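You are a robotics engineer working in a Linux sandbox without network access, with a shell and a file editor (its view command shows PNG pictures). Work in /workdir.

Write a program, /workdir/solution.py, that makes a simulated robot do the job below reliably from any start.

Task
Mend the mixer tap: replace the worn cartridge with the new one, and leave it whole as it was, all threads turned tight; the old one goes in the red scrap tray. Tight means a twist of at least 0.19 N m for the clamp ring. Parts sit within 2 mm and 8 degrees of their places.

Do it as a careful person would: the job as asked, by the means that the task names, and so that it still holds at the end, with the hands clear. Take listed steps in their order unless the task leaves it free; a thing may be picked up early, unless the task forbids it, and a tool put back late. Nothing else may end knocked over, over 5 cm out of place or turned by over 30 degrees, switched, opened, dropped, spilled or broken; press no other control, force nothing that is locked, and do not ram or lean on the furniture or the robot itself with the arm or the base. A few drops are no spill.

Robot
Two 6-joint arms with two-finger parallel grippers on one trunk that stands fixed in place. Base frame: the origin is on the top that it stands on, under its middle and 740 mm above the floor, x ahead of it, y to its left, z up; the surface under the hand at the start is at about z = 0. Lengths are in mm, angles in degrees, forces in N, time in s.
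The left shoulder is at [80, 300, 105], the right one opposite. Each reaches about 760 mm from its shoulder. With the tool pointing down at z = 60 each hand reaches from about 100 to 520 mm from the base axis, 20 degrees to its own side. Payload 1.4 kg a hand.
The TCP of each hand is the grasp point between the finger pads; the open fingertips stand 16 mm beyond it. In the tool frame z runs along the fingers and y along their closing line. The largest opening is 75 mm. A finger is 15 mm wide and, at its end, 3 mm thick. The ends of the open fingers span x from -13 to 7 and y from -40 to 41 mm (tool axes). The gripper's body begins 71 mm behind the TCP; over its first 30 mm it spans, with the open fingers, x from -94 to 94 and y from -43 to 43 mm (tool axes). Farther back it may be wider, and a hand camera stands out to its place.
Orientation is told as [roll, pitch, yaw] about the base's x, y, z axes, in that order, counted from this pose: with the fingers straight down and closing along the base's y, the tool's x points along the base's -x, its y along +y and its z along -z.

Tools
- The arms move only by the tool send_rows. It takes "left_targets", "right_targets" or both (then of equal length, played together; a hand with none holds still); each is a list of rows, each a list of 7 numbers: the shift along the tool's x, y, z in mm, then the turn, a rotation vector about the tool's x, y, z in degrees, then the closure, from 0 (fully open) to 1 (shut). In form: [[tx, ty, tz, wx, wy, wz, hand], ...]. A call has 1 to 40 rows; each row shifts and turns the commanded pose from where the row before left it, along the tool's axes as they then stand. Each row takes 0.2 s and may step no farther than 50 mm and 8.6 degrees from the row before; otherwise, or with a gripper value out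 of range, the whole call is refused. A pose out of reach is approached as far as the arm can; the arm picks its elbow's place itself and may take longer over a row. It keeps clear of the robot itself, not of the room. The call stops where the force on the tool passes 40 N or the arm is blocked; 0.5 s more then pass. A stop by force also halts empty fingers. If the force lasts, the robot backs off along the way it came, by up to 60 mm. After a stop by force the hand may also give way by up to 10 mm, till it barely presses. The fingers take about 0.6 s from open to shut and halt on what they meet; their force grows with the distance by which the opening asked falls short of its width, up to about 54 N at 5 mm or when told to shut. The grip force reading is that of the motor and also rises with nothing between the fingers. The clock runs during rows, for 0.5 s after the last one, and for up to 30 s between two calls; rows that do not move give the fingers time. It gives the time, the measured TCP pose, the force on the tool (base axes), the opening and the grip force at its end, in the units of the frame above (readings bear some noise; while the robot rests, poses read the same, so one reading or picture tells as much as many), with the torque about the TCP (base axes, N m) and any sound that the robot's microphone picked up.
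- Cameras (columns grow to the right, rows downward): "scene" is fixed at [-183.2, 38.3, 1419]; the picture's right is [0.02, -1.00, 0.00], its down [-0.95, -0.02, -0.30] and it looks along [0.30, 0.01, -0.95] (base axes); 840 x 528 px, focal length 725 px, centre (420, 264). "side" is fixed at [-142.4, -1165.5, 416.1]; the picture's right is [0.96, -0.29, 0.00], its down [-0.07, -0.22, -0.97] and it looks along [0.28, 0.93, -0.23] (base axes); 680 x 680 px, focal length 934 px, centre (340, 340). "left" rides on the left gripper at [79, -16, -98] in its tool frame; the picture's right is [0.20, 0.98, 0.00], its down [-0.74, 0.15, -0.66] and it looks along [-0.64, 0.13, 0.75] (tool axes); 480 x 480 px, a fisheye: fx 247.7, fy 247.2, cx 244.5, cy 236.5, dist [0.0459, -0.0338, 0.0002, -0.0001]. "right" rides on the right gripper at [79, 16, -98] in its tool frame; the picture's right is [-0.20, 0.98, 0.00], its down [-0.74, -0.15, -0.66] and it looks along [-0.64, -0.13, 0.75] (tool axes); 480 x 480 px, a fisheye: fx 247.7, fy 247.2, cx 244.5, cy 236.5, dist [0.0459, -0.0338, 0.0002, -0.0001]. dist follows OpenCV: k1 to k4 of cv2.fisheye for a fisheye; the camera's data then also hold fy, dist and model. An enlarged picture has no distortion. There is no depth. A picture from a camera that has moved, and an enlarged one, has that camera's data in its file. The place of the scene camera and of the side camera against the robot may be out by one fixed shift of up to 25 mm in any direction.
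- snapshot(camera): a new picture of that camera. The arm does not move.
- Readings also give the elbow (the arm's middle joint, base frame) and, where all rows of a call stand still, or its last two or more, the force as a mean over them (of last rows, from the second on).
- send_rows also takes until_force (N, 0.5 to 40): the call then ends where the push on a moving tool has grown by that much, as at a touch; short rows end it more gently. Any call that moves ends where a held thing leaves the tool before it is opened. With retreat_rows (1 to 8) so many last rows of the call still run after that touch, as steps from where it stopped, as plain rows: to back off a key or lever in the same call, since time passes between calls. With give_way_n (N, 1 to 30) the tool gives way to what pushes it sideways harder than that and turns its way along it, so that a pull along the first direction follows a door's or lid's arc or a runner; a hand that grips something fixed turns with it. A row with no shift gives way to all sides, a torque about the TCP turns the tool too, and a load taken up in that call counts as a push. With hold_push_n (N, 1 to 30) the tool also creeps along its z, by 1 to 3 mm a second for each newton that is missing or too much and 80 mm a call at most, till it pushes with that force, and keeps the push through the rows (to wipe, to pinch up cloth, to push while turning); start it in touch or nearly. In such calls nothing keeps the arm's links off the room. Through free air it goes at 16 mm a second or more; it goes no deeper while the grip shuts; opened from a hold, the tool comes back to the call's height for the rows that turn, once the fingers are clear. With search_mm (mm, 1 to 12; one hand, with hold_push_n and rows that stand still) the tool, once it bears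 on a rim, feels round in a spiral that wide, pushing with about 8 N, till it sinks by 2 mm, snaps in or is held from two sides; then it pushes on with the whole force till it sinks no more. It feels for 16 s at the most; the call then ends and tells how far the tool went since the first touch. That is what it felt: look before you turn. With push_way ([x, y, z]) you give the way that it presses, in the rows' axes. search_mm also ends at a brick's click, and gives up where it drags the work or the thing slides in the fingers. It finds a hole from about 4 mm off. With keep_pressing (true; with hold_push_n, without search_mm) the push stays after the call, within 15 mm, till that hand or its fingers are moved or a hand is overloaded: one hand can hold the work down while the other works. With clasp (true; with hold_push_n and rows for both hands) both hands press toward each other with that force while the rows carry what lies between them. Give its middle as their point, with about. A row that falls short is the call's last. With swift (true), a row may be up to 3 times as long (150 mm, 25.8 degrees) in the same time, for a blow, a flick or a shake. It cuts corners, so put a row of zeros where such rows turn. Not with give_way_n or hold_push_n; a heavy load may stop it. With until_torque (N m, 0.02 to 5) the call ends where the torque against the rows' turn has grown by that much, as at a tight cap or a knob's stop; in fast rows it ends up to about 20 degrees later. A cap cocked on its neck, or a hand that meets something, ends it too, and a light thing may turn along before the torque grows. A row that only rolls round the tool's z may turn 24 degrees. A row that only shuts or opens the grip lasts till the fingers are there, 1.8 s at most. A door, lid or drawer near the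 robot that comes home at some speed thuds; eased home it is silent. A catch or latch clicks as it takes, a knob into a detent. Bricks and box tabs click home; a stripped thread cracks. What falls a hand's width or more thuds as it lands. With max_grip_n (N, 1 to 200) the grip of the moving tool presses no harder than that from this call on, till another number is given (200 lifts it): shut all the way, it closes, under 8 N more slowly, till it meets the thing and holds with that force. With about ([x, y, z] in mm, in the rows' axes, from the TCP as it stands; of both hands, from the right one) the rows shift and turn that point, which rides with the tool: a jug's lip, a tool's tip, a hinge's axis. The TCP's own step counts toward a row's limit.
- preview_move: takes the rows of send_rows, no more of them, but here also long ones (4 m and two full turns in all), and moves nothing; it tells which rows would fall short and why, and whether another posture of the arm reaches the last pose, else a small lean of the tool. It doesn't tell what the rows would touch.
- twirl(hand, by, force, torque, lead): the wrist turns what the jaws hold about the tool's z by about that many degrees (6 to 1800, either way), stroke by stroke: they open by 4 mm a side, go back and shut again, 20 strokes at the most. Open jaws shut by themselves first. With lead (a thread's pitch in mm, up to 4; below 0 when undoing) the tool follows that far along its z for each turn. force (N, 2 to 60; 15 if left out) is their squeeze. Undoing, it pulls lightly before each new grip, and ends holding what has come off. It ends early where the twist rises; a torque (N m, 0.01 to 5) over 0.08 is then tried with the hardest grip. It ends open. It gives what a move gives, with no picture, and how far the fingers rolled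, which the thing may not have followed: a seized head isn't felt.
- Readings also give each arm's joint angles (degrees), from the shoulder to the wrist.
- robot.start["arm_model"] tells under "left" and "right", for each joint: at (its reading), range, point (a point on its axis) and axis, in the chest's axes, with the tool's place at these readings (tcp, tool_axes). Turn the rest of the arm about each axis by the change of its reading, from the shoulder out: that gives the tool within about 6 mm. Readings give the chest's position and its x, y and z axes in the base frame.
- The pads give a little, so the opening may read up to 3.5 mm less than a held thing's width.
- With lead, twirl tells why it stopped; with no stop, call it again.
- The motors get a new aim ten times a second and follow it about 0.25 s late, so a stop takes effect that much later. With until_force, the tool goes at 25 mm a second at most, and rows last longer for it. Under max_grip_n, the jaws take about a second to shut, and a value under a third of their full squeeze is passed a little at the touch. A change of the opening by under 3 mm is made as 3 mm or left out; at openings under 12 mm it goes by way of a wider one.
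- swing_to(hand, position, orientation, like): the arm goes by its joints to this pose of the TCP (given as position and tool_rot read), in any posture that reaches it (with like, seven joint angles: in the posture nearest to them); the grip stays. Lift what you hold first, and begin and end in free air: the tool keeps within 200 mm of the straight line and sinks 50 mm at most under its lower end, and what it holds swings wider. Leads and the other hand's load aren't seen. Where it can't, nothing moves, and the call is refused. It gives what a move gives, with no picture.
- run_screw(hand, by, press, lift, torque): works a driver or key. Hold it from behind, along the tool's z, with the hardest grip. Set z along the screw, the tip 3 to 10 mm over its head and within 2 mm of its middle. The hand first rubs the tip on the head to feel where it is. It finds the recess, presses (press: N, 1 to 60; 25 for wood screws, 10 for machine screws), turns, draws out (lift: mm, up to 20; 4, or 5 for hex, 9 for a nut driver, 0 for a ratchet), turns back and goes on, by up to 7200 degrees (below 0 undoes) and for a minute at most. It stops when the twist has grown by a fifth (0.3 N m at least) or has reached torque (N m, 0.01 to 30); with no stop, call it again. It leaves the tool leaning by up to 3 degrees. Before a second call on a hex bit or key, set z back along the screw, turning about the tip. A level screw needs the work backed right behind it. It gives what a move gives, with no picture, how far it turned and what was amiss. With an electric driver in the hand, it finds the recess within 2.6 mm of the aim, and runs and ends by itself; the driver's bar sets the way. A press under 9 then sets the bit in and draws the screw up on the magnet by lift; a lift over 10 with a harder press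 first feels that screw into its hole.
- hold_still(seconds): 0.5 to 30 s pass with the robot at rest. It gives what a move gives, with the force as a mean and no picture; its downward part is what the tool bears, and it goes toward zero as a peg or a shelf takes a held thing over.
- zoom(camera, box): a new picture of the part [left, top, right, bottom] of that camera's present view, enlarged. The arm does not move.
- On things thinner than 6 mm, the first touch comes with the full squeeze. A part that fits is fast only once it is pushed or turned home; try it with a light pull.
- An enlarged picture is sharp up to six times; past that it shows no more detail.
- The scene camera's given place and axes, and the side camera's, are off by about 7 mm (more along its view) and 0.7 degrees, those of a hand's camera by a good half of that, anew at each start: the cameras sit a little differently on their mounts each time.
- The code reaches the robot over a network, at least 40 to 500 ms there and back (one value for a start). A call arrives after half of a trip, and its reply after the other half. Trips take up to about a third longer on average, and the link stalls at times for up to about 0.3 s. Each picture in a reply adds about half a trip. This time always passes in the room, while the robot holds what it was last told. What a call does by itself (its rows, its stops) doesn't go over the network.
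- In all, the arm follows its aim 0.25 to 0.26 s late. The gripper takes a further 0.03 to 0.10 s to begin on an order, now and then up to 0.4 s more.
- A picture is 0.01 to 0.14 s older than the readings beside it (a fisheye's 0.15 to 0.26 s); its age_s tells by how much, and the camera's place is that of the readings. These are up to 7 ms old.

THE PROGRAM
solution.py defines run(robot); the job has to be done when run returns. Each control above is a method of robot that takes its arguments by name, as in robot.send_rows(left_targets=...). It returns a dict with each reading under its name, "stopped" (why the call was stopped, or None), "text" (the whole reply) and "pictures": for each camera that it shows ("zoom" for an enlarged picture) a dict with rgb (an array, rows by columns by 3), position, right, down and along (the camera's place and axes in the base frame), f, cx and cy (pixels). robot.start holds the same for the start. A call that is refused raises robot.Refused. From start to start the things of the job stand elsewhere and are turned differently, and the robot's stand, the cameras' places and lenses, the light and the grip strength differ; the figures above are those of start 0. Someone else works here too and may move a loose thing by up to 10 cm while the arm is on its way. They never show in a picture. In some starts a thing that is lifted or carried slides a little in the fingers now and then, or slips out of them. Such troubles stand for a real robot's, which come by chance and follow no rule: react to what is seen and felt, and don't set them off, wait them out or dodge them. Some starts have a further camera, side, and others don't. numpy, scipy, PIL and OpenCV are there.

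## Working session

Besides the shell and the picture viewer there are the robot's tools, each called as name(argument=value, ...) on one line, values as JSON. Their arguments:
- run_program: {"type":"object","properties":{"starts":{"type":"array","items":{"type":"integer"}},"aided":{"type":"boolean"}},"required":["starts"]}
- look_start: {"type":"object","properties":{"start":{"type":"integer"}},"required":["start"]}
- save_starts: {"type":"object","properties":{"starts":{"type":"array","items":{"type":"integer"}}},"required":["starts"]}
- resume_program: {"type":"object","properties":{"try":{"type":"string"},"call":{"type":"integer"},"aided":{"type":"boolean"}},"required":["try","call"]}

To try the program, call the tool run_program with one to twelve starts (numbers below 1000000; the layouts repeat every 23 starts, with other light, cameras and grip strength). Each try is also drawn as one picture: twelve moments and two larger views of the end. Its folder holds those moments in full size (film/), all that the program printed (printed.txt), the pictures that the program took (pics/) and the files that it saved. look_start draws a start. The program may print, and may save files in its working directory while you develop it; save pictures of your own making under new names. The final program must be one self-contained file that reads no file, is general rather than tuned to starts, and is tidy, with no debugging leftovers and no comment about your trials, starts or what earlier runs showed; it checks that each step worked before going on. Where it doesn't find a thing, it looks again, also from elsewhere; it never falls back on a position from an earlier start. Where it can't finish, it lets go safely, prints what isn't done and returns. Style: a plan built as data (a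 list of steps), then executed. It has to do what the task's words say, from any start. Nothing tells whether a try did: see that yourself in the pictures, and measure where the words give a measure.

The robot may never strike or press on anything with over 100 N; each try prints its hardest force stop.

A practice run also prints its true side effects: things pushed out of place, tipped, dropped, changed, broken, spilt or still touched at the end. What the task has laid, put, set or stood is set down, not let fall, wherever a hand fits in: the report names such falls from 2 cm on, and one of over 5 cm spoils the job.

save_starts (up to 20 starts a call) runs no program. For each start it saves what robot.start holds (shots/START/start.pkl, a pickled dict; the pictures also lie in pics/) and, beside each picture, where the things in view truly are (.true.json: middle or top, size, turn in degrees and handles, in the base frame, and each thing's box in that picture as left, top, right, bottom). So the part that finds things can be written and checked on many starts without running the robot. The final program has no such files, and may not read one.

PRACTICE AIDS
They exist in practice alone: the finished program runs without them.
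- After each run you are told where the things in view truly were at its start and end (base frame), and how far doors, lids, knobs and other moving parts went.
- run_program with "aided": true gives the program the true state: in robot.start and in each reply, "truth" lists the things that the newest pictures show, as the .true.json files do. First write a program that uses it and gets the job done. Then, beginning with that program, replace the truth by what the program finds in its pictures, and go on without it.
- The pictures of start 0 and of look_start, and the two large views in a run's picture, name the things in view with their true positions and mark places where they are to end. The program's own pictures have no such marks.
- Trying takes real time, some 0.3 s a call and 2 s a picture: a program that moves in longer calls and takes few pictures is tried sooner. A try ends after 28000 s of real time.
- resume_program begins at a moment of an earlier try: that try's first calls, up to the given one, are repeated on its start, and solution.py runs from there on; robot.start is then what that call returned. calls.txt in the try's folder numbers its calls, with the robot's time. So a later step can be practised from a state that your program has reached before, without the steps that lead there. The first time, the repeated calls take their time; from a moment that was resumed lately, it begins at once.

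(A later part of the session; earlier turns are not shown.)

```bash
cd /workdir && cat src/50_bench.py src/55_look.py
```

```text
# ---------------------------------------------------------------- what is where

class Trouble(Exception):
    """A step has not worked."""


def need(condition, trouble):
    if not condition:
        raise Trouble(trouble)


def balls_at(pose, balls):
    return np.c_[pose(balls[:, :3]), balls[:, 3]]


def room(balls, posts):
    """The gap between each ball (x, y, z, radius) and each upright post (x, y, radius, top)."""
    beside = np.linalg.norm(balls[:, None, :2] - posts[:, :2], axis=-1) - posts[:, 2]
    above = balls[:, None, 2] - posts[:, 3]
    return np.where((beside > 0) & (above > 0), np.hypot(beside, above), np.maximum(beside, above)) - balls[:, None, 3]


def posts_on(pose, *posts):
    return [(*pose((x, y, 0))[:2], r, pose.p[2] + top) for x, y, r, top in posts]


class Bench:
    """The arms and the things of the job, as last seen."""

    def __init__(self, robot):
        self.robot = robot
        self.arms = {side: Arm(robot, side) for side in ("left", "right")}
        self.arm = self.arms["right"]
        self.overhead = Overhead(robot)
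        self.parts = tap_parts()
        self.body = Thing("tap", BODY, 90, 150, all_round(Pose()))
        self.tray = Thing("scrap tray", TRAY, 65, 28, all_round(Pose(), span=180), tint=(RED, True))
        self.board = Thing("board", BOARD, 310, BOARD_TOP, all_round(Pose(), step=2, span=180))
        self.span = 0.0       # the width of what the fingers should be holding
        self.blocked = []     # posts where the hand has met something unknown
        self.before = None    # the overhead picture from before the tap was taken apart

    @property
    def tap(self):
        return self.body.pose

    def at(self, *places):
        return [part for part in self.parts.values() if part.place in places]

    def frame_of(self, place):
        return {"tap": self.tap, "hand": self.arm.tool}.get(place, Pose())

    def world(self, thing):
        return self.frame_of(thing.place) * thing.pose

    def put(self, thing, place, pose):
        thing.place, thing.pose = place, self.frame_of(place).inv * pose

    def lose(self, thing, trouble):
        self.put(thing, "lost", self.world(thing))
        raise Trouble(trouble)

    def tap_shapes(self, apart=None):
        return BODY + [Placed(part.shapes, part.pose) for part in self.at("tap") if part is not apart]

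    def shapes_of(self, thing):
        return self.tap_shapes() if thing is self.body else thing.shapes

    def tap_top(self):
        return max([100.0] + [part.pose.p[2] + part.height for part in self.at("tap")])

    def floor(self, point, thing):
        """The height of what a thing rests on at a point."""
        if thing is self.body or thing is self.board:
            return BOARD_TOP if thing is self.body else 0.0
        for under, half, top in ((self.tray, (55, 45), 4), (self.body, (62, 75), PLATE_TOP), (self.board, (150, 280), BOARD_TOP)):
            if under is not thing and under.place == "table" and (np.abs(under.pose.inv(point)[:2]) < half).all():
                return under.pose.p[2] + top
        return 0.0

    def posts(self, *apart):
        """Upright posts that cover what stands on the table, apart from some things."""
        posts = [(0, 0, 60, 900), (*self.arm.joints.foot[:2], 45, 200), *self.blocked]
        for other in self.arms.values():
            if other is not self.arm:
                foot = other.joints.foot
                posts += [(*(foot + (other.tool.p - foot) * k)[:2], 90, 400) for k in (0, 0.4, 0.8, 1.1)]
        spout = 156 if self.parts["lever"].place == "tap" else 80
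        fixtures = {
            self.body: [(0, 0, 27, self.tap_top()), (35, 0, 14, spout), (60, 0, 14, spout), (85, 0, 14, 80),
                        (108, 0, 14, 80), *[(x, y, 36, 25) for x in (-36, 0, 36) for y in (-49, 0, 49)]],
            self.board: [(95, 170, 10, 24), (-95, -170, 10, 24)],
            self.tray: [(x, y, 6, 28) for x in range(-50, 51, 10) for y in range(-40, 41, 10) if abs(x) == 50 or abs(y) == 40]}
        for thing, cover in fixtures.items():
            if thing.place == "table" and thing not in apart:
                posts += posts_on(thing.pose, *cover)
        for part in self.at("table"):
            if part not in apart and part.pose.lean < 10:
                blade = [(x, 0, 9, part.height + 8) for x in np.arange(20, part.blade, 15)]
                posts += posts_on(part.pose, (0, 0, part.radius, part.height), *blade)
            elif part not in apart:
                posts += [(x, y, r, z + r) for x, y, z, r in balls_at(part.pose, part.balls())]
        return np.array(posts)

    def load(self):
        """Balls that cover the hand and what it holds, in the hand's frame."""
        return np.concatenate([self.arm.balls(self.arm.width)] + [balls_at(part.pose, part.balls()) for part in self.at("hand")])

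    def grips(self):
        return abs(self.arm.width - self.span + 1) < 3.5

    def ease(self, poses, balls, posts, floor=-np.inf):
        """How well the arm can take up these poses: far from joint ends and things, and not much turned."""
        spare = min(room(balls_at(pose, balls), posts).min() for pose in poses)
        if spare < 0 or (poses[0](balls[:, :3])[:, 2] - balls[:, 3]).min() < floor + 0.5:
            return -99.0
        spare = min(spare + 3, *map(self.arm.margin, poses), 14)
        turned = abs(wrap(bearing(poses[0].R[:, 1]) - 90 - self.arm.azimuth(poses[0].p)))
        return spare - turned / 30 if spare > 1 else -99.0

    # ---- moving about

    def travel(self, goal):
        """Go to a pose, as low as the things in between allow."""
        arm, load = self.arm, self.load()
        posts = np.r_[self.posts(), [(0, 0, 2000, BOARD_TOP)]]
        need(arm.margin(goal) > 0, "a pose is out of reach")

        def path_at(level):
            up, down = ([arm.lifted(pose, z) for z in np.arange(level, pose.p[2], -60)] for pose in (arm.goal, goal))
            return arm.swing([arm.angles_for(pose) for pose in (*up[::-1], *down, goal)], 14 if self.at("hand") else 22)

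        def spare(path):
            fine = [a + (b - a) * k / 2 for a, b in zip(path, path[1:]) for k in (1, 2)]
            return min((room(balls_at(arm.pose_at(q), load), posts) - wanted).min() for q in fine)

        for _ in range(3):
            if not arm.aim_known:
                arm.reset_aim()
            wanted = np.minimum(*(room(balls_at(pose, load), posts) - 3 for pose in (arm.goal, goal))).clip(max=18)
            rated = []
            for level in range(0, 280, 30):
                path = path_at(level)
                rated.append((spare(path), path))
                if rated[-1][0] >= 0:
                    break
            path = max(rated, key=lambda pair: pair[0])[1]
            say("travel", goal.p, len(path), "level", level, "spare %.0f" % max(r[0] for r in rated))  # DEV
            stopped = arm.play(path, shake=True)
            if stopped != OUT_OF_REACH:
                break
        need(not stopped, stopped)

    def go(self, goal, **options):
        stopped = self.arm.line(goal, **options)
        need(not stopped, stopped)

    def settle(self, goal):
        """Go exactly to a pose near by."""
        for _ in range(3):
            self.go(goal, shake=True)
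            miss = self.arm.tool.twist_to(goal)
            say("settle", miss, self.arm.sag)  # DEV
            if np.linalg.norm(miss / (0.8, 0.8, 2.0, 0.7, 0.7, 1.2)) < 1.2:
                return

    def stow(self, azimuth=85):
        """Raise the arm and turn it outward, out of the overhead camera's way."""
        arm = self.arm
        azimuth *= np.sign(arm.joints.foot[1])
        if abs(arm.azimuth(arm.tool.p) - azimuth) > 5:
            for way in (arm.azimuth(arm.tool.p), azimuth):
                self.travel(Pose(arm.joints.foot + heading(way) * 300 + Z * 310, attitude(way, 50)))


# ---------------------------------------------------------------- finding things

SEEN = 0.55     # share of a model's edges that must show where it is expected
FOUND = 0.62    # where it is searched for from afar
FOUND_CLOSE = 0.68
UPRIGHT = 12.0  # the most that a part may lean and still be taken as standing
TILES = [np.array([x, y, 0.0]) for x in (170, 410) for y in range(-600, 601, 240)]


def has_its_tint(view, pose, thing):
    if thing.tint is None:
        return True
    channel, wanted = thing.tint
    spread = np.random.default_rng(0).uniform(-0.7, 0.7, (400, 3)) * (thing.radius, thing.radius, thing.height / 2)
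    rgb = view.colours(view.pixel(pose(spread + Z * thing.height / 2)))
    rival = np.maximum(rgb[:, 2 - channel], rgb[:, 1] * (channel == RED))
    return (np.mean(rgb[:, channel] > 1.5 * rival + 10) > 0.1) == wanted


def slot_turn(view, pose):
    """By how much the slot in a cartridge's red foot is turned from the x of its pose: 0 or 90."""
    face = 90 * round(bearing(pose.inv(view.eye)) / 90)

    def red(angles):
        rgb = view.colours(view.pixel(pose([heading(face + a) * 14.3 + Z * z for a in angles for z in (1.6, 2.4, 3.2)])))
        return float(np.mean(rgb[:, 0] - rgb[:, 1]))

    beside = max(red((-30, -26, -22)), red((22, 26, 30)))
    say("slot", face, red((-5, 0, 5)), beside)  # DEV
    return (face if red((-5, 0, 5)) < 0.6 * beside else face + 90) % 180


class Lookout(Bench):
    def screens(self, apart=None):
        """What the hand puts between its camera and the table."""
        return [self.arm.fingers()] + [Placed(part.shapes, self.world(part)) for part in self.at("hand") if part is not apart]

    def tap_screen(self, apart=None):
        return [Placed(self.tap_shapes(apart), self.tap)] if self.body.place == "table" and apart is not self.body else []

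    # ---- searching

    def hunt(self, camera, thing, centre, reach, rests, sway=0.0):
        """Search a square of the table for a thing in one of its rests; notes its pose and tells whether it is there."""
        shapes, by_hand = self.shapes_of(thing), camera is self.arm
        size = max(thing.radius, thing.height / 2, getattr(thing, "blade", 0) * 0.7)
        view = camera.snapshot() if by_hand and reach + size > 100 else camera.zoom(centre, reach + size)
        screens = self.tap_screen(thing) + (self.screens() if by_hand else [])
        count = int(np.ceil(reach / np.linalg.norm(centre - view.eye) / min(0.08, 9 / thing.radius)))
        steps = ((np.arange(count) + 0.5) * 2 / count - 1) * reach
        cells = [np.array([centre[0] + x, centre[1] + y, 0]) for x in steps for y in steps]
        cells = [cell + Z * self.floor(cell, thing) for cell in cells if -50 < cell[0] < 620 and abs(cell[1]) < 800]
        slack = np.clip(0.05 * size, 1.2, 4.5)
        fallen = by_hand and isinstance(thing, Part)
        tried, fits = [], []
        for merit, pose in sweep(view, shapes, [rest.shifted(c) for c in cells for rest in rests], reach / count, slack, screens):
            if merit < 0.4 or len(tried) > (7 if fallen else 3) or (fits and not fallen):
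                break
            middle = pose(Z * thing.height / 2)
            again = any((np.abs(pose.twist_to(p)) < (*[3 * slack + 6] * 3, 20, 20, 20)).all() for p in tried)
            if again or self.taken(thing, middle) or not view.shows(view.pixel(middle)):
                continue
            tried.append(pose)
            close = view if by_hand and (size > 50 or reach < 60) else camera.zoom(middle, 1.5 * size)
            ray = unit(middle - close.eye)
            cov = doubt(pose, 1.5 * slack, (5, 5, 5) if fallen else (0.7, 0.7, 4), 15 * (shapes is CARTRIDGE), sway, close.eye)
            cov[:3, :3] += np.outer(ray, ray) * (6 if fallen else 15) ** 2
            fit = fit_pose([close], shapes, pose, cov, screens, tries=3)
            log_fit("hunt %s merit %.2f lean %.0f" % (thing.name, merit, pose.lean), [close], fit, pose, fit.pose)  # DEV
            if fit.share > (FOUND_CLOSE if fallen else FOUND) and has_its_tint(close, fit.pose, thing):
                fits.append((fit.share, fit.pose if by_hand else self.grounded(thing, fit.pose, ray)))
        if fits:
            pose = max(fits, key=lambda pair: pair[0])[1]
            self.put(thing, "tap" if fallen and pose.p[2] > self.tap.p[2] + 70 else "table", pose)
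        return bool(fits)

    def taken(self, thing, point):
        """Whether another part is known to be at a point."""
        others = [part.pose(Z * part.height / 2) for part in self.at("table") if part is not thing]
        return isinstance(thing, Part) and any(np.linalg.norm(point - other) < 25 for other in others)

    def grounded(self, thing, pose, ray):
        """A pose seen from afar, slid along the line of sight until it rests on what lies under it."""
        rest = max(thing.rests, key=lambda r: np.trace(r.R.T @ pose.R))
        drop = self.floor(pose(Z * thing.height / 2), thing) + rest.p[2] - pose.p[2]
        return Pose(pose.p + ray * drop / ray[2], turn(Z * rotvec(pose.R @ rest.R.T)[2]) @ rest.R)

    def changes(self, near):
        """Points of the table where something has come that is not known to be there, the likeliest first."""
        self.stow()
        view, slop = self.overhead.snapshot(), np.ones((5, 5), np.uint8)
        before = self.before.smooth * np.median(view.smooth + 1) / np.median(self.before.smooth + 1)
        change = np.maximum(view.smooth - cv2.dilate(before, slop), cv2.erode(before, slop) - view.smooth).max(axis=2).clip(0, 30)
        known = [balls_at(part.pose, part.balls()) for part in self.at("table")]
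        for ball in np.concatenate([[(*self.tap(Z * z), 24) for z in (100, 135)], *known]):
            cv2.circle(change, view.pixel(ball[:3]).astype(int).tolist(), int(ball[3] * view.scale(ball[:3])) + 3, 0, -1)
        change = cv2.GaussianBlur(change, (0, 0), 4)
        rows, columns = np.nonzero((change == cv2.dilate(change, np.ones((21, 21), np.uint8))) & (change > 1.5))
        points = view.on_level(np.c_[columns, rows], BOARD_TOP + 20)
        merit = change[rows, columns] / (150 + np.linalg.norm((points - near)[:, :2], axis=1))
        cv2.imwrite("change%03d.jpg" % NFIT[0], np.hstack([view.rgb[..., ::-1], np.dstack([change * 10] * 3)])); say("changes", [(points[k][:2].round().tolist(), round(float(change[rows[k], columns[k]]), 1)) for k in np.argsort(-merit)[:8]])  # DEV
        return points[np.argsort(-merit)[:8]]

    def look_at(self, point):
        """Bring the hand's camera near a point of the table, from a side where the tap does not hide it."""
        arm, posts = self.arm, self.posts()
        way, out = arm.azimuth(point), np.linalg.norm((point - arm.joints.foot)[:2])
        under = arm.joints.foot + heading(way) * np.clip(out, 235, 450)
        poses = [arm.lifted(Pose(under - heading(way + side) * 35, attitude(way + side, 0)), height)
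                 for height in (120, 210) for side in (0, 50, -50, 95, -95)]

        def merit(pose):
            hidden = self.tap_screen()[0].hides(point[None], (pose * arm.camera).p, 10)[0]
            return min(room(balls_at(pose, self.load()), posts).min(), 15) - 12 * hidden - 99 * (arm.margin(pose) < 1)

        self.travel(max(poses, key=merit))

    def lookouts(self, thing):
        """Searches (camera, centre, reach, rests) for a thing; moves the arm so that each can be made."""
        arm = self.arm
        start = thing.pose.p if thing.pose else self.tap.p if self.tap else np.mean(TILES, axis=0)
        tiles = sorted((t for t in TILES if np.linalg.norm(t - arm.joints.foot) < 620), key=lambda t: np.linalg.norm(t - start))
        rests = thing.rests
        if isinstance(thing, Part) and self.before:
            rests = thing.lyings()
            arm.grip(FULL_OPENING)
            if np.linalg.norm((start - self.tap.p)[:2]) < 45:
                self.travel(pinching(self.tap(Z * 195), attitude(arm.azimuth(self.tap.p), 25)))
                self.see_tap()
                levels = np.arange(thing.seat, thing.entry + 4, 4) - PLATE_TOP
                yield arm, self.tap(Z * 130), 4, [rest.shifted(Z * z) for rest in thing.rests for z in levels]
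            for points in (lambda: [np.r_[start[:2], BOARD_TOP + 20]], lambda: self.changes(start)):
                for point in points():
                    self.look_at(point)
                    yield arm, point, 40, rests
        else:
            wide = thing is self.body or thing is self.tray
            squares = [(start, 450)] if wide else [(start, 130)] + [(tile, 125) for tile in tiles if isinstance(thing, Part)]
            yield self.overhead, *squares[0], rests
            for azimuth in (85, 40):
                self.stow(azimuth)
                for square in squares:
                    yield self.overhead, *square, rests
        for tile in [np.r_[start[:2], 0], *tiles]:
            way = arm.azimuth(tile)
            out = np.clip(np.linalg.norm((tile - arm.joints.foot)[:2]) - 70, 230, 400)
            self.travel(arm.lifted(Pose(arm.joints.foot + heading(way) * out, attitude(way, 10)), 220))
            yield arm, tile, 125, rests

    def locate(self, thing):
        """Search for a thing whose place is not known."""
        if thing.place == "lost":
            found = any(self.hunt(camera, thing, *search) for camera, *search in self.lookouts(thing))
            need(found, f"the {thing.name} is nowhere to be seen")
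            say("located", thing.name, thing.place, self.world(thing)(Z * thing.height / 2), "yaw %.0f lean %.0f" % (thing.pose.yaw, thing.pose.lean))  # DEV

    # ---- looking closely

    def sight(self, shapes, expected, cov, screens, focus, radius):
        """Find shapes in a wide picture, then exactly in an enlarged one."""
        wide = self.arm.snapshot()
        rough = fit_pose([wide], shapes, expected, cov, screens)
        views = [wide, self.arm.zoom(rough.pose(Z * focus), radius)]
        return views, fit_pose(views, shapes, expected, cov, screens, near=rough)

    def see_tap(self, apart=None, focus=None, radius=45, shift=3.0, sway=0.3):
        """Look at the tap, leaving one of its parts out of the fit; gives the pictures."""
        screens = self.screens() + ([Placed(apart.shapes, self.world(apart))] if apart else [])
        cov = doubt(self.tap, shift, spin=shift, sway=sway, pivot=self.arm.tool.p)
        views, fit = self.sight(self.tap_shapes(apart), self.tap, cov, screens, focus or self.tap_top() - 25, radius)
        log_fit("tap", views, fit, self.tap * raised(110), fit.pose * raised(110))  # DEV
        if fit.share < SEEN:
            self.lose(self.body, "the tap is not where it was")
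        self.body.pose = fit.pose
        return views

    def see_on_tap(self, part):
        views = self.see_tap(part, focus=part.pose.p[2] + part.height / 2)
        pose = self.world(part)
        cov = doubt(pose, (0.7, 0.7, 3), 1.5, spin=3)
        fit = fit_pose(views, part.shapes, pose, cov, self.screens() + self.tap_screen(part))
        log_fit(part.name + " on tap", views, fit, pose, fit.pose)  # DEV
        if fit.share < SEEN:
            self.lose(part, f"the {part.name} does not show on the tap")
        self.put(part, "tap", fit.pose)

    def see_on_table(self, thing):
        pose, screens = thing.pose, self.screens() + self.tap_screen()
        cov = doubt(pose, (5, 5, 3), (0.5, 0.5, 4) if pose.lean < 2 else (2, 2, 4))
        radius = max(42, 1.2 * thing.radius, 55 * (thing.shapes is LEVER))
        views, fit = self.sight(thing.shapes, pose, cov, screens, thing.height / 2, radius)
        if thing.shapes is CARTRIDGE:
            turned = [fit.pose * raised(0, spin) for spin in range(-36, 46, 12)]
            fit = max((refine_pose(views, CARTRIDGE, p, p, doubt(p, 1, 0.5, spin=8), screens) for p in turned),
                      key=lambda f: f.share + f.shares[1] / 2)
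        log_fit(thing.name + " on table", views, fit, pose, fit.pose)  # DEV
        if fit.share < SEEN:
            self.lose(thing, f"the {thing.name} is not where it was")
        keyed = thing is self.parts["new"] and fit.pose.lean < UPRIGHT
        thing.pose = fit.pose * raised(0, slot_turn(views[1], fit.pose) if keyed else 0)

    def see_in_hand(self, part, views=None):
        views = views or [self.arm.zoom(self.world(part)((part.blade / 4, 0, part.height / 2)), 48)]
        if not self.grips():
            self.lose(part, f"the {part.name} is not between the fingers")
        pivot = Pose(self.arm.tool(PINCH), self.world(part).R)
        held = pivot.inv * self.world(part)
        for size in (1, 2.5):
            spin = 2 * size * (part.blade > 0 and self.span == part.width)
            cov = doubt(pivot, (2.5 * size, 0.7, 2.5 * size), (0.7, 4 * size, 0.7), spin, axes=self.arm.tool.R)
            fit = fit_pose(views, [Placed(part.shapes, held)], pivot, cov, self.screens(part), tries=3)
            if fit.share > 0.7:
                break
        log_fit(part.name + " in hand", views, fit, pivot, fit.pose)  # DEV
        need(fit.share > SEEN, f"the {part.name} does not show in the hand")
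        self.put(part, "hand", fit.pose * held)
```

```bash
cd /workdir && cat src/60_job.py; cat dev/hooks.py dev/aided.py dev/b.sh dev/lg.sh
```

```text
# ---------------------------------------------------------------- handling the parts

THREAD_PITCH = 1.5
RING_LOOSE = 96.0   # height of the clamp ring's foot when it rests on the thread
FIRM, AT_STOP = 0.35, 0.6   # N m at the wrist, which include the wrist's own friction
PUSHES = (14, 24, 33)


class Handler(Lookout):
    def ease(self, poses, posts):
        """How well the arm can take up these poses: far from joint ends and things, and not much turned."""
        arm, balls = self.arm, self.arm.balls()
        spare = min(min(arm.margin(pose), room(balls_at(pose, balls), posts).min()) for pose in poses)
        turned = abs(wrap(bearing(poses[0].R[:, 1]) - 90 - arm.azimuth(poses[0].p)))
        return min(spare, 14) - turned / 30

    def placings(self, pose, spins, grip, rise, posts):
        """The like placings of a part as (ease, pose) for a grip, the easiest first."""
        natural = self.arm.azimuth(pose.p) - bearing((pose * grip).R[:, 1]) + 90
        poses = [pose * raised(0, spin) for spin in spins if abs(wrap(spin - natural)) < 112]
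        rated = [(self.ease([p * grip, (p * grip).shifted(Z * rise)], posts), p) for p in poses]
        return sorted(rated, key=lambda pair: -pair[0]) or [(-99, pose)]

    def tap_placing(self, part, grip):
        rise = part.entry + 12 - part.seat
        return self.placings(self.tap * raised(part.seat), part.spins, grip, rise, self.posts(self.body))[0]

    def choose_grip(self, part, for_tap):
        """The hand's pose in the part's frame that is easiest here and, if asked, at the tap; None if none will do."""
        pose, rated = self.world(part), []
        posts = self.posts(self.body if part.place == "tap" else part)
        rise = max(45, part.entry + 12 - part.seat) if part.place == "tap" else 35
        for facing in part.facings:
            for tilt in (20, 28, 36, 10, 0):
                grip = pinching(Z * part.pinch, attitude(facing, tilt))
                limit = self.tap_placing(part, grip)[0] if for_tap else 99
                rated += [(min(ease, limit) - abs(tilt - 20) / 6, placing, grip)
                          for ease, placing in self.placings(pose, part.spins, grip, rise, posts)]
        for ease, placing, grip in sorted(rated, key=lambda entry: -entry[0])[:12]:
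            if ease > -5 and self.arm.reaches((placing * grip).shifted(Z * rise), (placing * grip).shifted(-Z * 4)):
                say("grip", part.name, "ease %.1f" % ease, "tilt %.0f" % (180 - grip.lean), "off %.0f" % wrap(bearing((placing * grip).R[:, 1]) - 90 - self.arm.azimuth(pose.p)))  # DEV
                self.put(part, part.place, placing)
                return grip
        return None

    def see(self, part):
        """Look at a part before taking it; tells whether it is about as it was thought to be."""
        before = self.world(part)
        if part.place == "tap":
            self.see_on_tap(part)
        else:
            self.see_on_table(part)
        return (np.abs(before.twist_to(self.world(part))) < 10).all()

    def pick(self, part, for_tap):
        """Take a part from the tap or the table; tells whether there was a grip for it."""
        arm, on_tap = self.arm, part.place == "tap"
        arm.grip(min(FULL_OPENING, part.width + 32))
        rise = (self.tap_top() - part.pose.p[2] if on_tap else part.height) - part.pinch + 28
        for _ in range(3):
            grip = self.choose_grip(part, for_tap)
            if grip is None:
                return False
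            self.travel((self.world(part) * grip).shifted(Z * rise))
            if self.see(part):
                break
        self.go((self.world(part) * grip).shifted(Z * (rise - 4)), shake=True)
        self.go((self.world(part) * grip).shifted(Z * 3), until_force=12)
        need(self.see(part), f"the {part.name} has shifted")
        self.settle(self.world(part) * grip)
        arm.grip(0)
        show(arm, "gripped")  # DEV
        need(self.grips(part), f"the fingers missed the {part.name}")
        lift = max(45, part.entry + 12 - part.pose.p[2]) if on_tap else 28
        self.put(part, "hand", self.world(part))
        self.go(arm.goal.shifted(Z * lift), pace=4)
        show(arm, "lifted")  # DEV
        need(arm.goal.p[2] - arm.tool.p[2] < 14, f"the {part.name} does not come off")
        self.see_in_hand(part)
        return True

    def hold(self, part, for_tap=False):
        """Have a part in the hand; for the tap, by way of a handier spot if need be."""
        self.locate(part)
        if part.place != "hand" and not self.pick(part, for_tap):
            need(for_tap, f"the {part.name} is out of reach")
            self.lay_aside(part)
            need(self.pick(part, for_tap), f"no grip on the {part.name} suits the tap")

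    def free_spot(self, part):
        """An upright pose on the board where the held part and the hand have room."""
        arm, posts, load, rated = self.arm, self.posts(), self.load(), []
        for x in range(-90, 91, 15):
            for y in range(-210, 211, 15):
                point = self.board.pose((x, y, BOARD_TOP))
                spot = upright(point, arm.azimuth(point) + 90 - bearing(part.pose.inv.R[:, 1]))
                spare = room(balls_at(spot * part.pose.inv, load), posts).min()
                reach = np.linalg.norm(point - arm.joints.foot)
                rated.append((min(spare, 45) - np.linalg.norm(point - self.tap.p) / 12 - abs(reach - 290) / 12, spot))
        for _, spot in sorted(rated, key=lambda pair: -pair[0])[:60]:
            if arm.margin(spot * part.pose.inv) > 8 and arm.reaches((spot * part.pose.inv).shifted(-Z * 12)):
                return spot
        raise Trouble("the board has no free spot")

    def release(self, part):
        self.arm.grip(part.width + 20)
        if not self.arm.aim_known:
            self.arm.reset_aim()

    def set_down(self, part, spot):
        """Lower the held part onto a spot under it until it touches, and let go."""
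        arm = self.arm
        self.go((spot * part.pose.inv).shifted(Z * 9), shake=True)
        for force in (5, 10):
            arm.line((spot * part.pose.inv).shifted(-Z * 14), pace=2.5, until_force=force)
            above = self.world(part).p[2] - spot.p[2]
            show(arm, "down %.1f" % above)  # DEV
            if above < 4.5:
                break
        need(abs(above) < 8 and self.grips(part), f"the {part.name} did not come down on its spot")
        self.put(part, "table", self.world(part))
        self.release(part)
        self.go(arm.goal.shifted(Z * (part.height - part.pinch + 24)))
        self.see_on_table(part)

    def lay_aside(self, part):
        self.hold(part)
        spot = self.free_spot(part)
        self.travel((spot * part.pose.inv).shifted(Z * 20))
        self.see_in_hand(part)
        self.set_down(part, spot)

    def align(self, part, height, spin):
        """Bring the held part over the tap, with its foot at a height."""
        for _ in range(5):
            self.see_in_hand(part, self.see_tap(focus=height + 5, radius=48))
            goal = self.tap * raised(height, spin)
            miss = self.world(part).twist_to(goal)
            say("align", height, miss)  # DEV
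            if np.linalg.norm(miss[:2]) < 0.9 and abs(miss[2]) < 3 and np.linalg.norm(miss[3:]) < 1.2:
                return
            self.settle(goal * part.pose.inv)
        need(np.linalg.norm(miss[:2]) < 2.5, f"the {part.name} does not line up with the tap")

    def press(self, part, force, spin):
        """Push the held part down, keeping it upright, until the wrist feels a force or the part snaps in."""
        arm = self.arm
        for _ in range(30):
            felt, pose = arm.reading("wrist_force"), self.world(part)
            if felt[2] > force or arm.snapped:
                return
            give = 0.25 * (felt[:2] - felt[:2].clip(-3, 3))
            righting = 0.6 * pose.twist_to(self.tap * raised(0, spin))[3:]
            pushed = pose.nudged(np.r_[give, -np.clip((force - felt[2]) / 2, 3, 6), righting])
            self.go(pushed * pose.inv * arm.goal, pace=2)
            rel = self.tap.inv * self.world(part); show(arm, "push %s %s" % (rel.p, rotvec(rel.R @ turn(Z * -spin))))  # DEV
            need(self.grips(part), f"the {part.name} has left the fingers")
        raise Trouble(f"the {part.name} meets no resistance")

    def push_home(self, part, home, forces, spin):
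        """Push the held part onto the tap, by harder and harder forces until it is home, and let go."""
        tap, self.arm.snapped = self.tap, False
        for force in forces:
            self.press(part, force, spin)
            self.see_in_hand(part, self.see_tap(focus=home + 20, radius=48))
            reached = self.tap.inv * self.world(part)
            say("pressed", force, reached.p, reached.lean)  # DEV
            if self.arm.snapped if part.snaps else reached.p[2] < home + 0.7:
                break
        self.body.pose = tap  # the loaded arm bends, which made the tap seem lower
        self.go(tap * reached * part.pose.inv, pace=4)
        self.put(part, "tap", tap * reached)
        self.release(part)

    # ---- the thread

    def ring_grip(self, ring, offset):
        return pinching(self.tap(Z * (ring.pose.p[2] + ring.pinch)), attitude(self.arm.azimuth(self.tap.p) + offset, 0))

    def over_ring(self):
        return pinching(self.tap(Z * 168), attitude(self.arm.azimuth(self.tap.p), 20))

    def roll(self, by, rise=0.0, **options):
        """Turn the hand about the tap's axis, counterclockwise from above."""
        axis, n = upright(self.tap(Z * 105)), int(1 + abs(by) / 8)
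        start = axis.inv * self.arm.goal
        return self.arm.follow([axis * raised(rise * min(1, 3 * k / n), by * k / n) * start for k in range(1, n + 1)], **options)

    def rolled(self):
        return wrap(bearing(self.arm.goal.R[:, 1]) - 90 - self.arm.azimuth(self.tap.p))

    def roll_to(self, offset):
        stopped = self.roll(offset - self.rolled())
        need(not stopped, stopped)

    def take_ring(self, ring, offset):
        """Shut the fingers on the ring, with the hand straight down and turned by offset."""
        arm = self.arm
        self.release(ring)
        if np.linalg.norm(arm.tool.p - self.ring_grip(ring, 0).p) > 15:
            self.travel(self.over_ring())
            self.see_on_tap(ring)
            self.go(self.over_ring(), shake=True)
            self.go(self.ring_grip(ring, 0), until_force=12)
        self.roll_to(offset)
        self.see_on_tap(ring)
        self.settle(self.ring_grip(ring, offset))
        arm.grip(0)
        show(arm, "on ring")  # DEV
        need(self.grips(ring), "the fingers missed the clamp ring")

    def leave_ring(self, ring):
        self.release(ring)
        self.roll_to(0)
        self.see_on_tap(ring)
        self.go(self.over_ring())


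# ---------------------------------------------------------------- the job

class Job(Handler):
    def find_tap(self):
        self.locate(self.body)
        self.arm = min(self.arms.values(), key=lambda arm: np.linalg.norm(self.tap.p - arm.joints.foot))

    def calibrate(self):
        """Learn where the camera sits on the hand, and the joints' offsets from several views of the tap."""
        arm = self.arm
        self.travel(Pose(self.tap(Z * 215), attitude(arm.azimuth(self.tap.p), 25)))
        view = arm.zoom(arm.tool.p, 62)
        fit = fit_pose([view], fingers(arm.width), arm.tool, doubt(arm.tool, 4.5, sway=0.35, pivot=view.eye), tries=6)
        log_fit("fingers", [view], fit, arm.tool, fit.pose)  # DEV
        need(fit.share > 0.7, "the fingers do not show clearly")
        arm.mount = arm.mount * arm.tool.inv * fit.pose
        if not self.hunt(arm, self.body, self.tap.p, 70, [raised(0, self.tap.yaw)], sway=3):
            self.lose(self.body, "the tap does not show in the hand's camera")
        sightings, guess = [], upright((*self.tap.p[:2], BOARD_TOP + 120), self.tap.yaw)
        for tilt, roll in ((25, 0), (17, 55), (17, -55), (35, 0)):
            if sightings:
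                self.travel(Pose(self.tap(Z * 195), attitude(arm.azimuth(self.tap.p), tilt) @ turn(Z * roll)))
            self.see_tap(focus=110, radius=55, shift=4, sway=2 / (1 + len(sightings)))
            sightings.append((arm.angles, arm.tool.inv * self.tap * raised(120)))
            middle, misfit = arm.learn(sightings, guess)
            self.body.pose = middle * raised(-120)
            say("offsets", arm.offsets, arm.drift, self.tap.p, misfit)  # DEV
        need(misfit < 6, "the views of the tap do not agree")

    def survey(self):
        """Match the overhead camera to the arm by the tap, and find the other things."""
        self.stow()
        tap = self.tap
        if not self.hunt(self.overhead, self.body, tap.p, 60, [raised(0, tap.yaw)]):
            self.lose(self.body, "the tap does not show from overhead")
        self.overhead.shift += tap.p - self.tap.p
        self.body.pose = tap
        for thing in (self.board, self.tray, self.parts["new"]):
            self.locate(thing)

    def take_off(self, part):
        if part.place != "table":
            self.lay_aside(part)

    def unscrew(self, ring):
        arm = self.arm
        for _ in range(18):
            self.take_ring(ring, -82)
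            level = arm.tool.p[2]
            stopped = self.roll(164, rise=10)
            show(arm, "undone z %.2f rise %.1f" % (ring.pose.p[2], arm.tool.p[2] - level))  # DEV
            need(not stopped, stopped)
            free = arm.tool.p[2] - level > 5 and ring.pose.p[2] > RING_LOOSE - 1.5
            self.go(arm.goal.shifted(-Z * (13 if free else 9)), pace=3)
            ring.pose = raised(min(RING_LOOSE, ring.pose.p[2] + THREAD_PITCH / 2))
            if free:
                return self.leave_ring(ring)
        raise Trouble("the clamp ring does not come off its thread")

    def scrap(self, part):
        self.hold(part)
        self.locate(self.tray)
        for over in (55, 45):
            spot = self.placings(self.tray.pose * raised(4), ANY_WAY, part.pose.inv, over, self.posts(self.tray))[0][1]
            self.travel((spot * part.pose.inv).shifted(Z * over))
            if over == 55:
                self.see_on_table(self.tray)
        self.see_in_hand(part)
        self.set_down(part, spot)
        need(np.abs(self.tray.pose.inv(part.pose.p)[:2]).max() < 30, f"the {part.name} is not in the tray")

    def install(self, part):
        """Set a part on the tap and push it home; the clamp ring only as far as its thread."""
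        arm, loose = self.arm, part is self.parts["ring"]
        home = RING_LOOSE if loose else part.seat
        self.hold(part, for_tap=True)
        seat = self.tap_placing(part, part.pose.inv)[1]
        spin = (self.tap.inv * seat).yaw
        self.travel((seat * part.pose.inv).shifted(Z * (part.entry + 12 - part.seat)))
        if part.mouth < part.entry:
            self.align(part, part.entry + 10, spin)
        self.align(part, part.mouth + 6, spin)
        self.push_home(part, home, (7,) if loose else PUSHES, spin)
        self.see_on_tap(part)
        say("seated", part.pose.p, part.pose.lean, part.pose.yaw)  # DEV
        self.go(arm.goal.shifted(Z * (self.tap_top() - part.pose.p[2] - part.pinch + 28)))
        need(part.pose.p[2] < home + 1.8 and part.pose.lean < 4, f"the {part.name} does not sit in its place")
        need(arm.snapped or not part.snaps, f"the {part.name} has not snapped home")

    def tighten(self, ring):
        """Screw the ring down until it meets its stop, or stays firm while the fingers slip."""
        arm = self.arm
        for _ in range(18):
            self.take_ring(ring, 82)
            stopped = self.roll(-150, rise=-6, until_torque=0.2)
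            show(arm, "done up z %.2f yaw %.0f" % (ring.pose.p[2], bearing(arm.tool.R[:, 1])))  # DEV
            ring.pose = raised(max(ring.seat, ring.pose.p[2] - THREAD_PITCH * 0.4))
            twists = []
            while stopped and len(twists) < 18 and max(twists, default=0) < AT_STOP and self.rolled() > -85:
                self.roll(-3)
                twists.append(arm.reading("wrist_torque")[2])
                show(arm, "twist yaw %.1f" % bearing(arm.tool.R[:, 1]))  # DEV
            if max(twists, default=0) > AT_STOP or sum(twist > FIRM for twist in twists) > 10:
                self.roll(4)
                self.leave_ring(ring)
                need(ring.pose.p[2] < ring.seat + 1, "the clamp ring has jammed on its thread")
                for part in self.at("tap"):
                    part.pose = raised(part.seat)
                return
        raise Trouble("the clamp ring does not come tight")

    def recover(self):
        """Get the hand clear of everything, and find what has got lost."""
        arm = self.arm
        for part in self.at("hand"):
            if not self.grips(part):
                self.put(part, "lost", self.world(part))
        if not self.at("hand"):
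            arm.grip(min(FULL_OPENING, arm.width + 20))
        arm.reset_aim()
        if arm.tool.p[2] < 190:
            arm.line(arm.lifted(arm.goal, min(190, arm.tool.p[2] + 70)), pace=6)
        self.locate(self.body)


PLAN = [
    ("find the tap", Job.find_tap, None),
    ("calibrate the arm at the tap", Job.calibrate, None),
    ("find the board, the tray and the new cartridge", Job.survey, None),
    ("take the lever off", Job.take_off, "lever"),
    ("take the dome cover off", Job.take_off, "dome"),
    ("unscrew the clamp ring", Job.unscrew, "ring"),
    ("take the clamp ring off", Job.take_off, "ring"),
    ("put the worn cartridge in the scrap tray", Job.scrap, "worn"),
    ("put the new cartridge in", Job.install, "new"),
    ("set the clamp ring on", Job.install, "ring"),
    ("tighten the clamp ring", Job.tighten, "ring"),
    ("put the dome cover on", Job.install, "dome"),
    ("put the lever on", Job.install, "lever"),
    ("clear the hand away", Job.stow, None),
]


import pickle, time, copy, traceback
OUT=open('log.txt','w'); FITS=open('fits.pkl','wb'); NFIT=[0]; T0=time.time()
np.set_printoptions(precision=1,suppress=True,linewidth=200)
def say(*a): print(*a,file=OUT,flush=True)
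def truth(r): return {t['name']:t for t in r['truth']}
def show(a,tag=''):
    r=a.reply; say(tag,'| t',r['clock'],a.tool.p,'F',a.reading('wrist_force'),'T',r[a.side+'_wrist_torque'],'w',a.width,a.reading('grasp_force'),(r['stopped'] or '')[:260], *[l for l in r['text'].split('\n') if not l.startswith(('left_','right_','chest','clock','stopped')) and 'allow a turn' not in l])
def log_fit(tag,views,fit,before,after):
    NFIT[0]+=1; say('  #%d'%NFIT[0],tag,'%.2f'%fit.share,'n',fit.points,'moved',before.twist_to(after))
    o=fit.outlines[-1]; im=o.view.rgb[:,:,::-1].copy()
    if len(o.at):
        for u,d in zip(o.at,o.offsets(3)): cv2.circle(im,tuple(int(x) for x in np.round(u*8)),8,(0,255,0) if abs(d)<max(1,.22*o.scale) else (0,0,255),-1,cv2.LINE_AA,3)
    cv2.putText(im,'%s %.2f'%(tag,fit.share),(4,im.shape[0]-8),0,.6,(255,0,255),2)
    cv2.imwrite('fit%03d.jpg'%NFIT[0],im,[1,80])

class Counted:
    def __init__(s,robot,start=None): s._r=robot; s.n=0; s.start=start or robot.start; s.Refused=robot.Refused; s.seen={}
    def __getattr__(s,k):
        f=getattr(s._r,k)
        def g(**kw):
            r=f(**kw); s.n+=1
            if k in('snapshot','zoom'):
                for t in r.get('truth',()):
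                    if 'centre' in t and t['name'] in ('mixer tap body','new cartridge','worn cartridge','dome cover','tap lever','clamp ring','red scrap tray'):
                        v=np.r_[t['centre'],t['yaw'],t.get('tilt',0)]
                        if t['name'] not in s.seen or np.abs(v-s.seen[t['name']])[[0,1,2,4]].max()>3 : s.seen[t['name']]=v; say('      TRUE',s.n,t['name'],v)
            elif r.get('stopped') or 'heard' in r['text']: say('      call',s.n,k,r.get('stopped'),[l for l in r['text'].split('\n') if 'heard' in l])
            return r
        return g
def things(job): return dict(job.parts,body=job.body,tray=job.tray,board=job.board)
def save_state(job,k):
    P=lambda p: None if p is None else (p.p,p.R)
    d=dict(n=job.robot.n,k=k,side=job.arm.side,shift=job.overhead.shift,things={n:(p.place,P(p.pose)) for n,p in things(job).items()},
      arms={s:((a.offsets,a.sag),a.drift,a.aim,a.aim_known,P(a.mount),a.closure,{k:v for k,v in a.reply.items() if k not in('pictures','truth')}) for s,a in job.arms.items()},extra={k:v for k,v in job.__dict__.items() if isinstance(v,(int,float,np.ndarray))})
    pickle.dump(d,open('state%s.pkl'%k,'wb'))
    if k==0: pickle.dump(job.robot.start,open('start.pkl','wb'))
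def load_state(robot,path,k):
    d=pickle.load(open(f'/workdir/runs/{path}/state{k}.pkl','rb')); st=pickle.load(open(f'/workdir/runs/{path}/start.pkl','rb')); pickle.dump(st,open('start.pkl','wb'))
    job=Job(Counted(robot,st)); job.robot.n=d['n']; P=lambda p: None if p is None else Pose(*p)
    job.arm=job.arms[d['side']]; job.overhead.shift=d['shift']; job.__dict__.update(d['extra'])
    for n,(pl,p) in d['things'].items(): t=things(job)[n]; t.place=pl; t.pose=P(p)
    for s,(o,dr,aim,kn,m,c,r) in d['arms'].items(): a=job.arms[s]; a.offsets,a.drift,a.aim,a.aim_known,a.mount,a.closure=o,dr,aim,kn,P(m),c; a.offsets,a.sag=o if len(o)==2 else (o,np.zeros(6)); a.take(r)
    return job

def run(robot):
    job,first=(load_state(robot,*RESUME),int(str(RESUME[1]).split('_')[0])) if RESUME else (Job(Counted(robot)),0)
    for k,(what,step,name) in enumerate(PLAN):
        if k<first: continue
        save_state(job,k); say('==',k,what,'call',job.robot.n,'real %.0f cpu %.0f'%(time.time()-T0,time.process_time()))
        for attempt in range(3):
            try:
                if attempt or (k==first and RESUME and '_' in str(RESUME[1])): job.recover()
                step(job,*([job.parts[name]] if name else [])); break
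            except Trouble as e:
                print('TROUBLE',k,str(e)[:80]); say('TROUBLE',k,e,'state %d_%d call'%(k,attempt),job.robot.n); show(job.arm,'trouble'); save_state(job,'%d_%d'%(k,attempt))
        else: return
    say('done',job.robot.n,'real %.0f cpu %.0f'%(time.time()-T0,time.process_time())); print('done')
# usage: b.sh runner.py ["('run',k)"]
cd /workdir; { cat src/*.py dev/hooks.py; echo "RESUME=${2:-None}"; [ -n "$1" ] && cat "$1"; } > solution.py; python3 -m py_compile solution.py
# usage: lg.sh run from to [pattern-to-drop]
awk -v a="== $2 " -v b="== $3 " 'index($0,a)==1{f=1} index($0,b)==1{f=0} f' /workdir/runs/$1/log.txt | grep -v "^settle\|^slot${4:+\\|$4}" | sed 's/stopped in row \([0-9]*\) ([a-z]* hand)/STOP\1/; s/; the commanded pose.*//; s/ | t [0-9.]*//; s/  */ /g; s/\[ /[/g' | cut -c1-150
```

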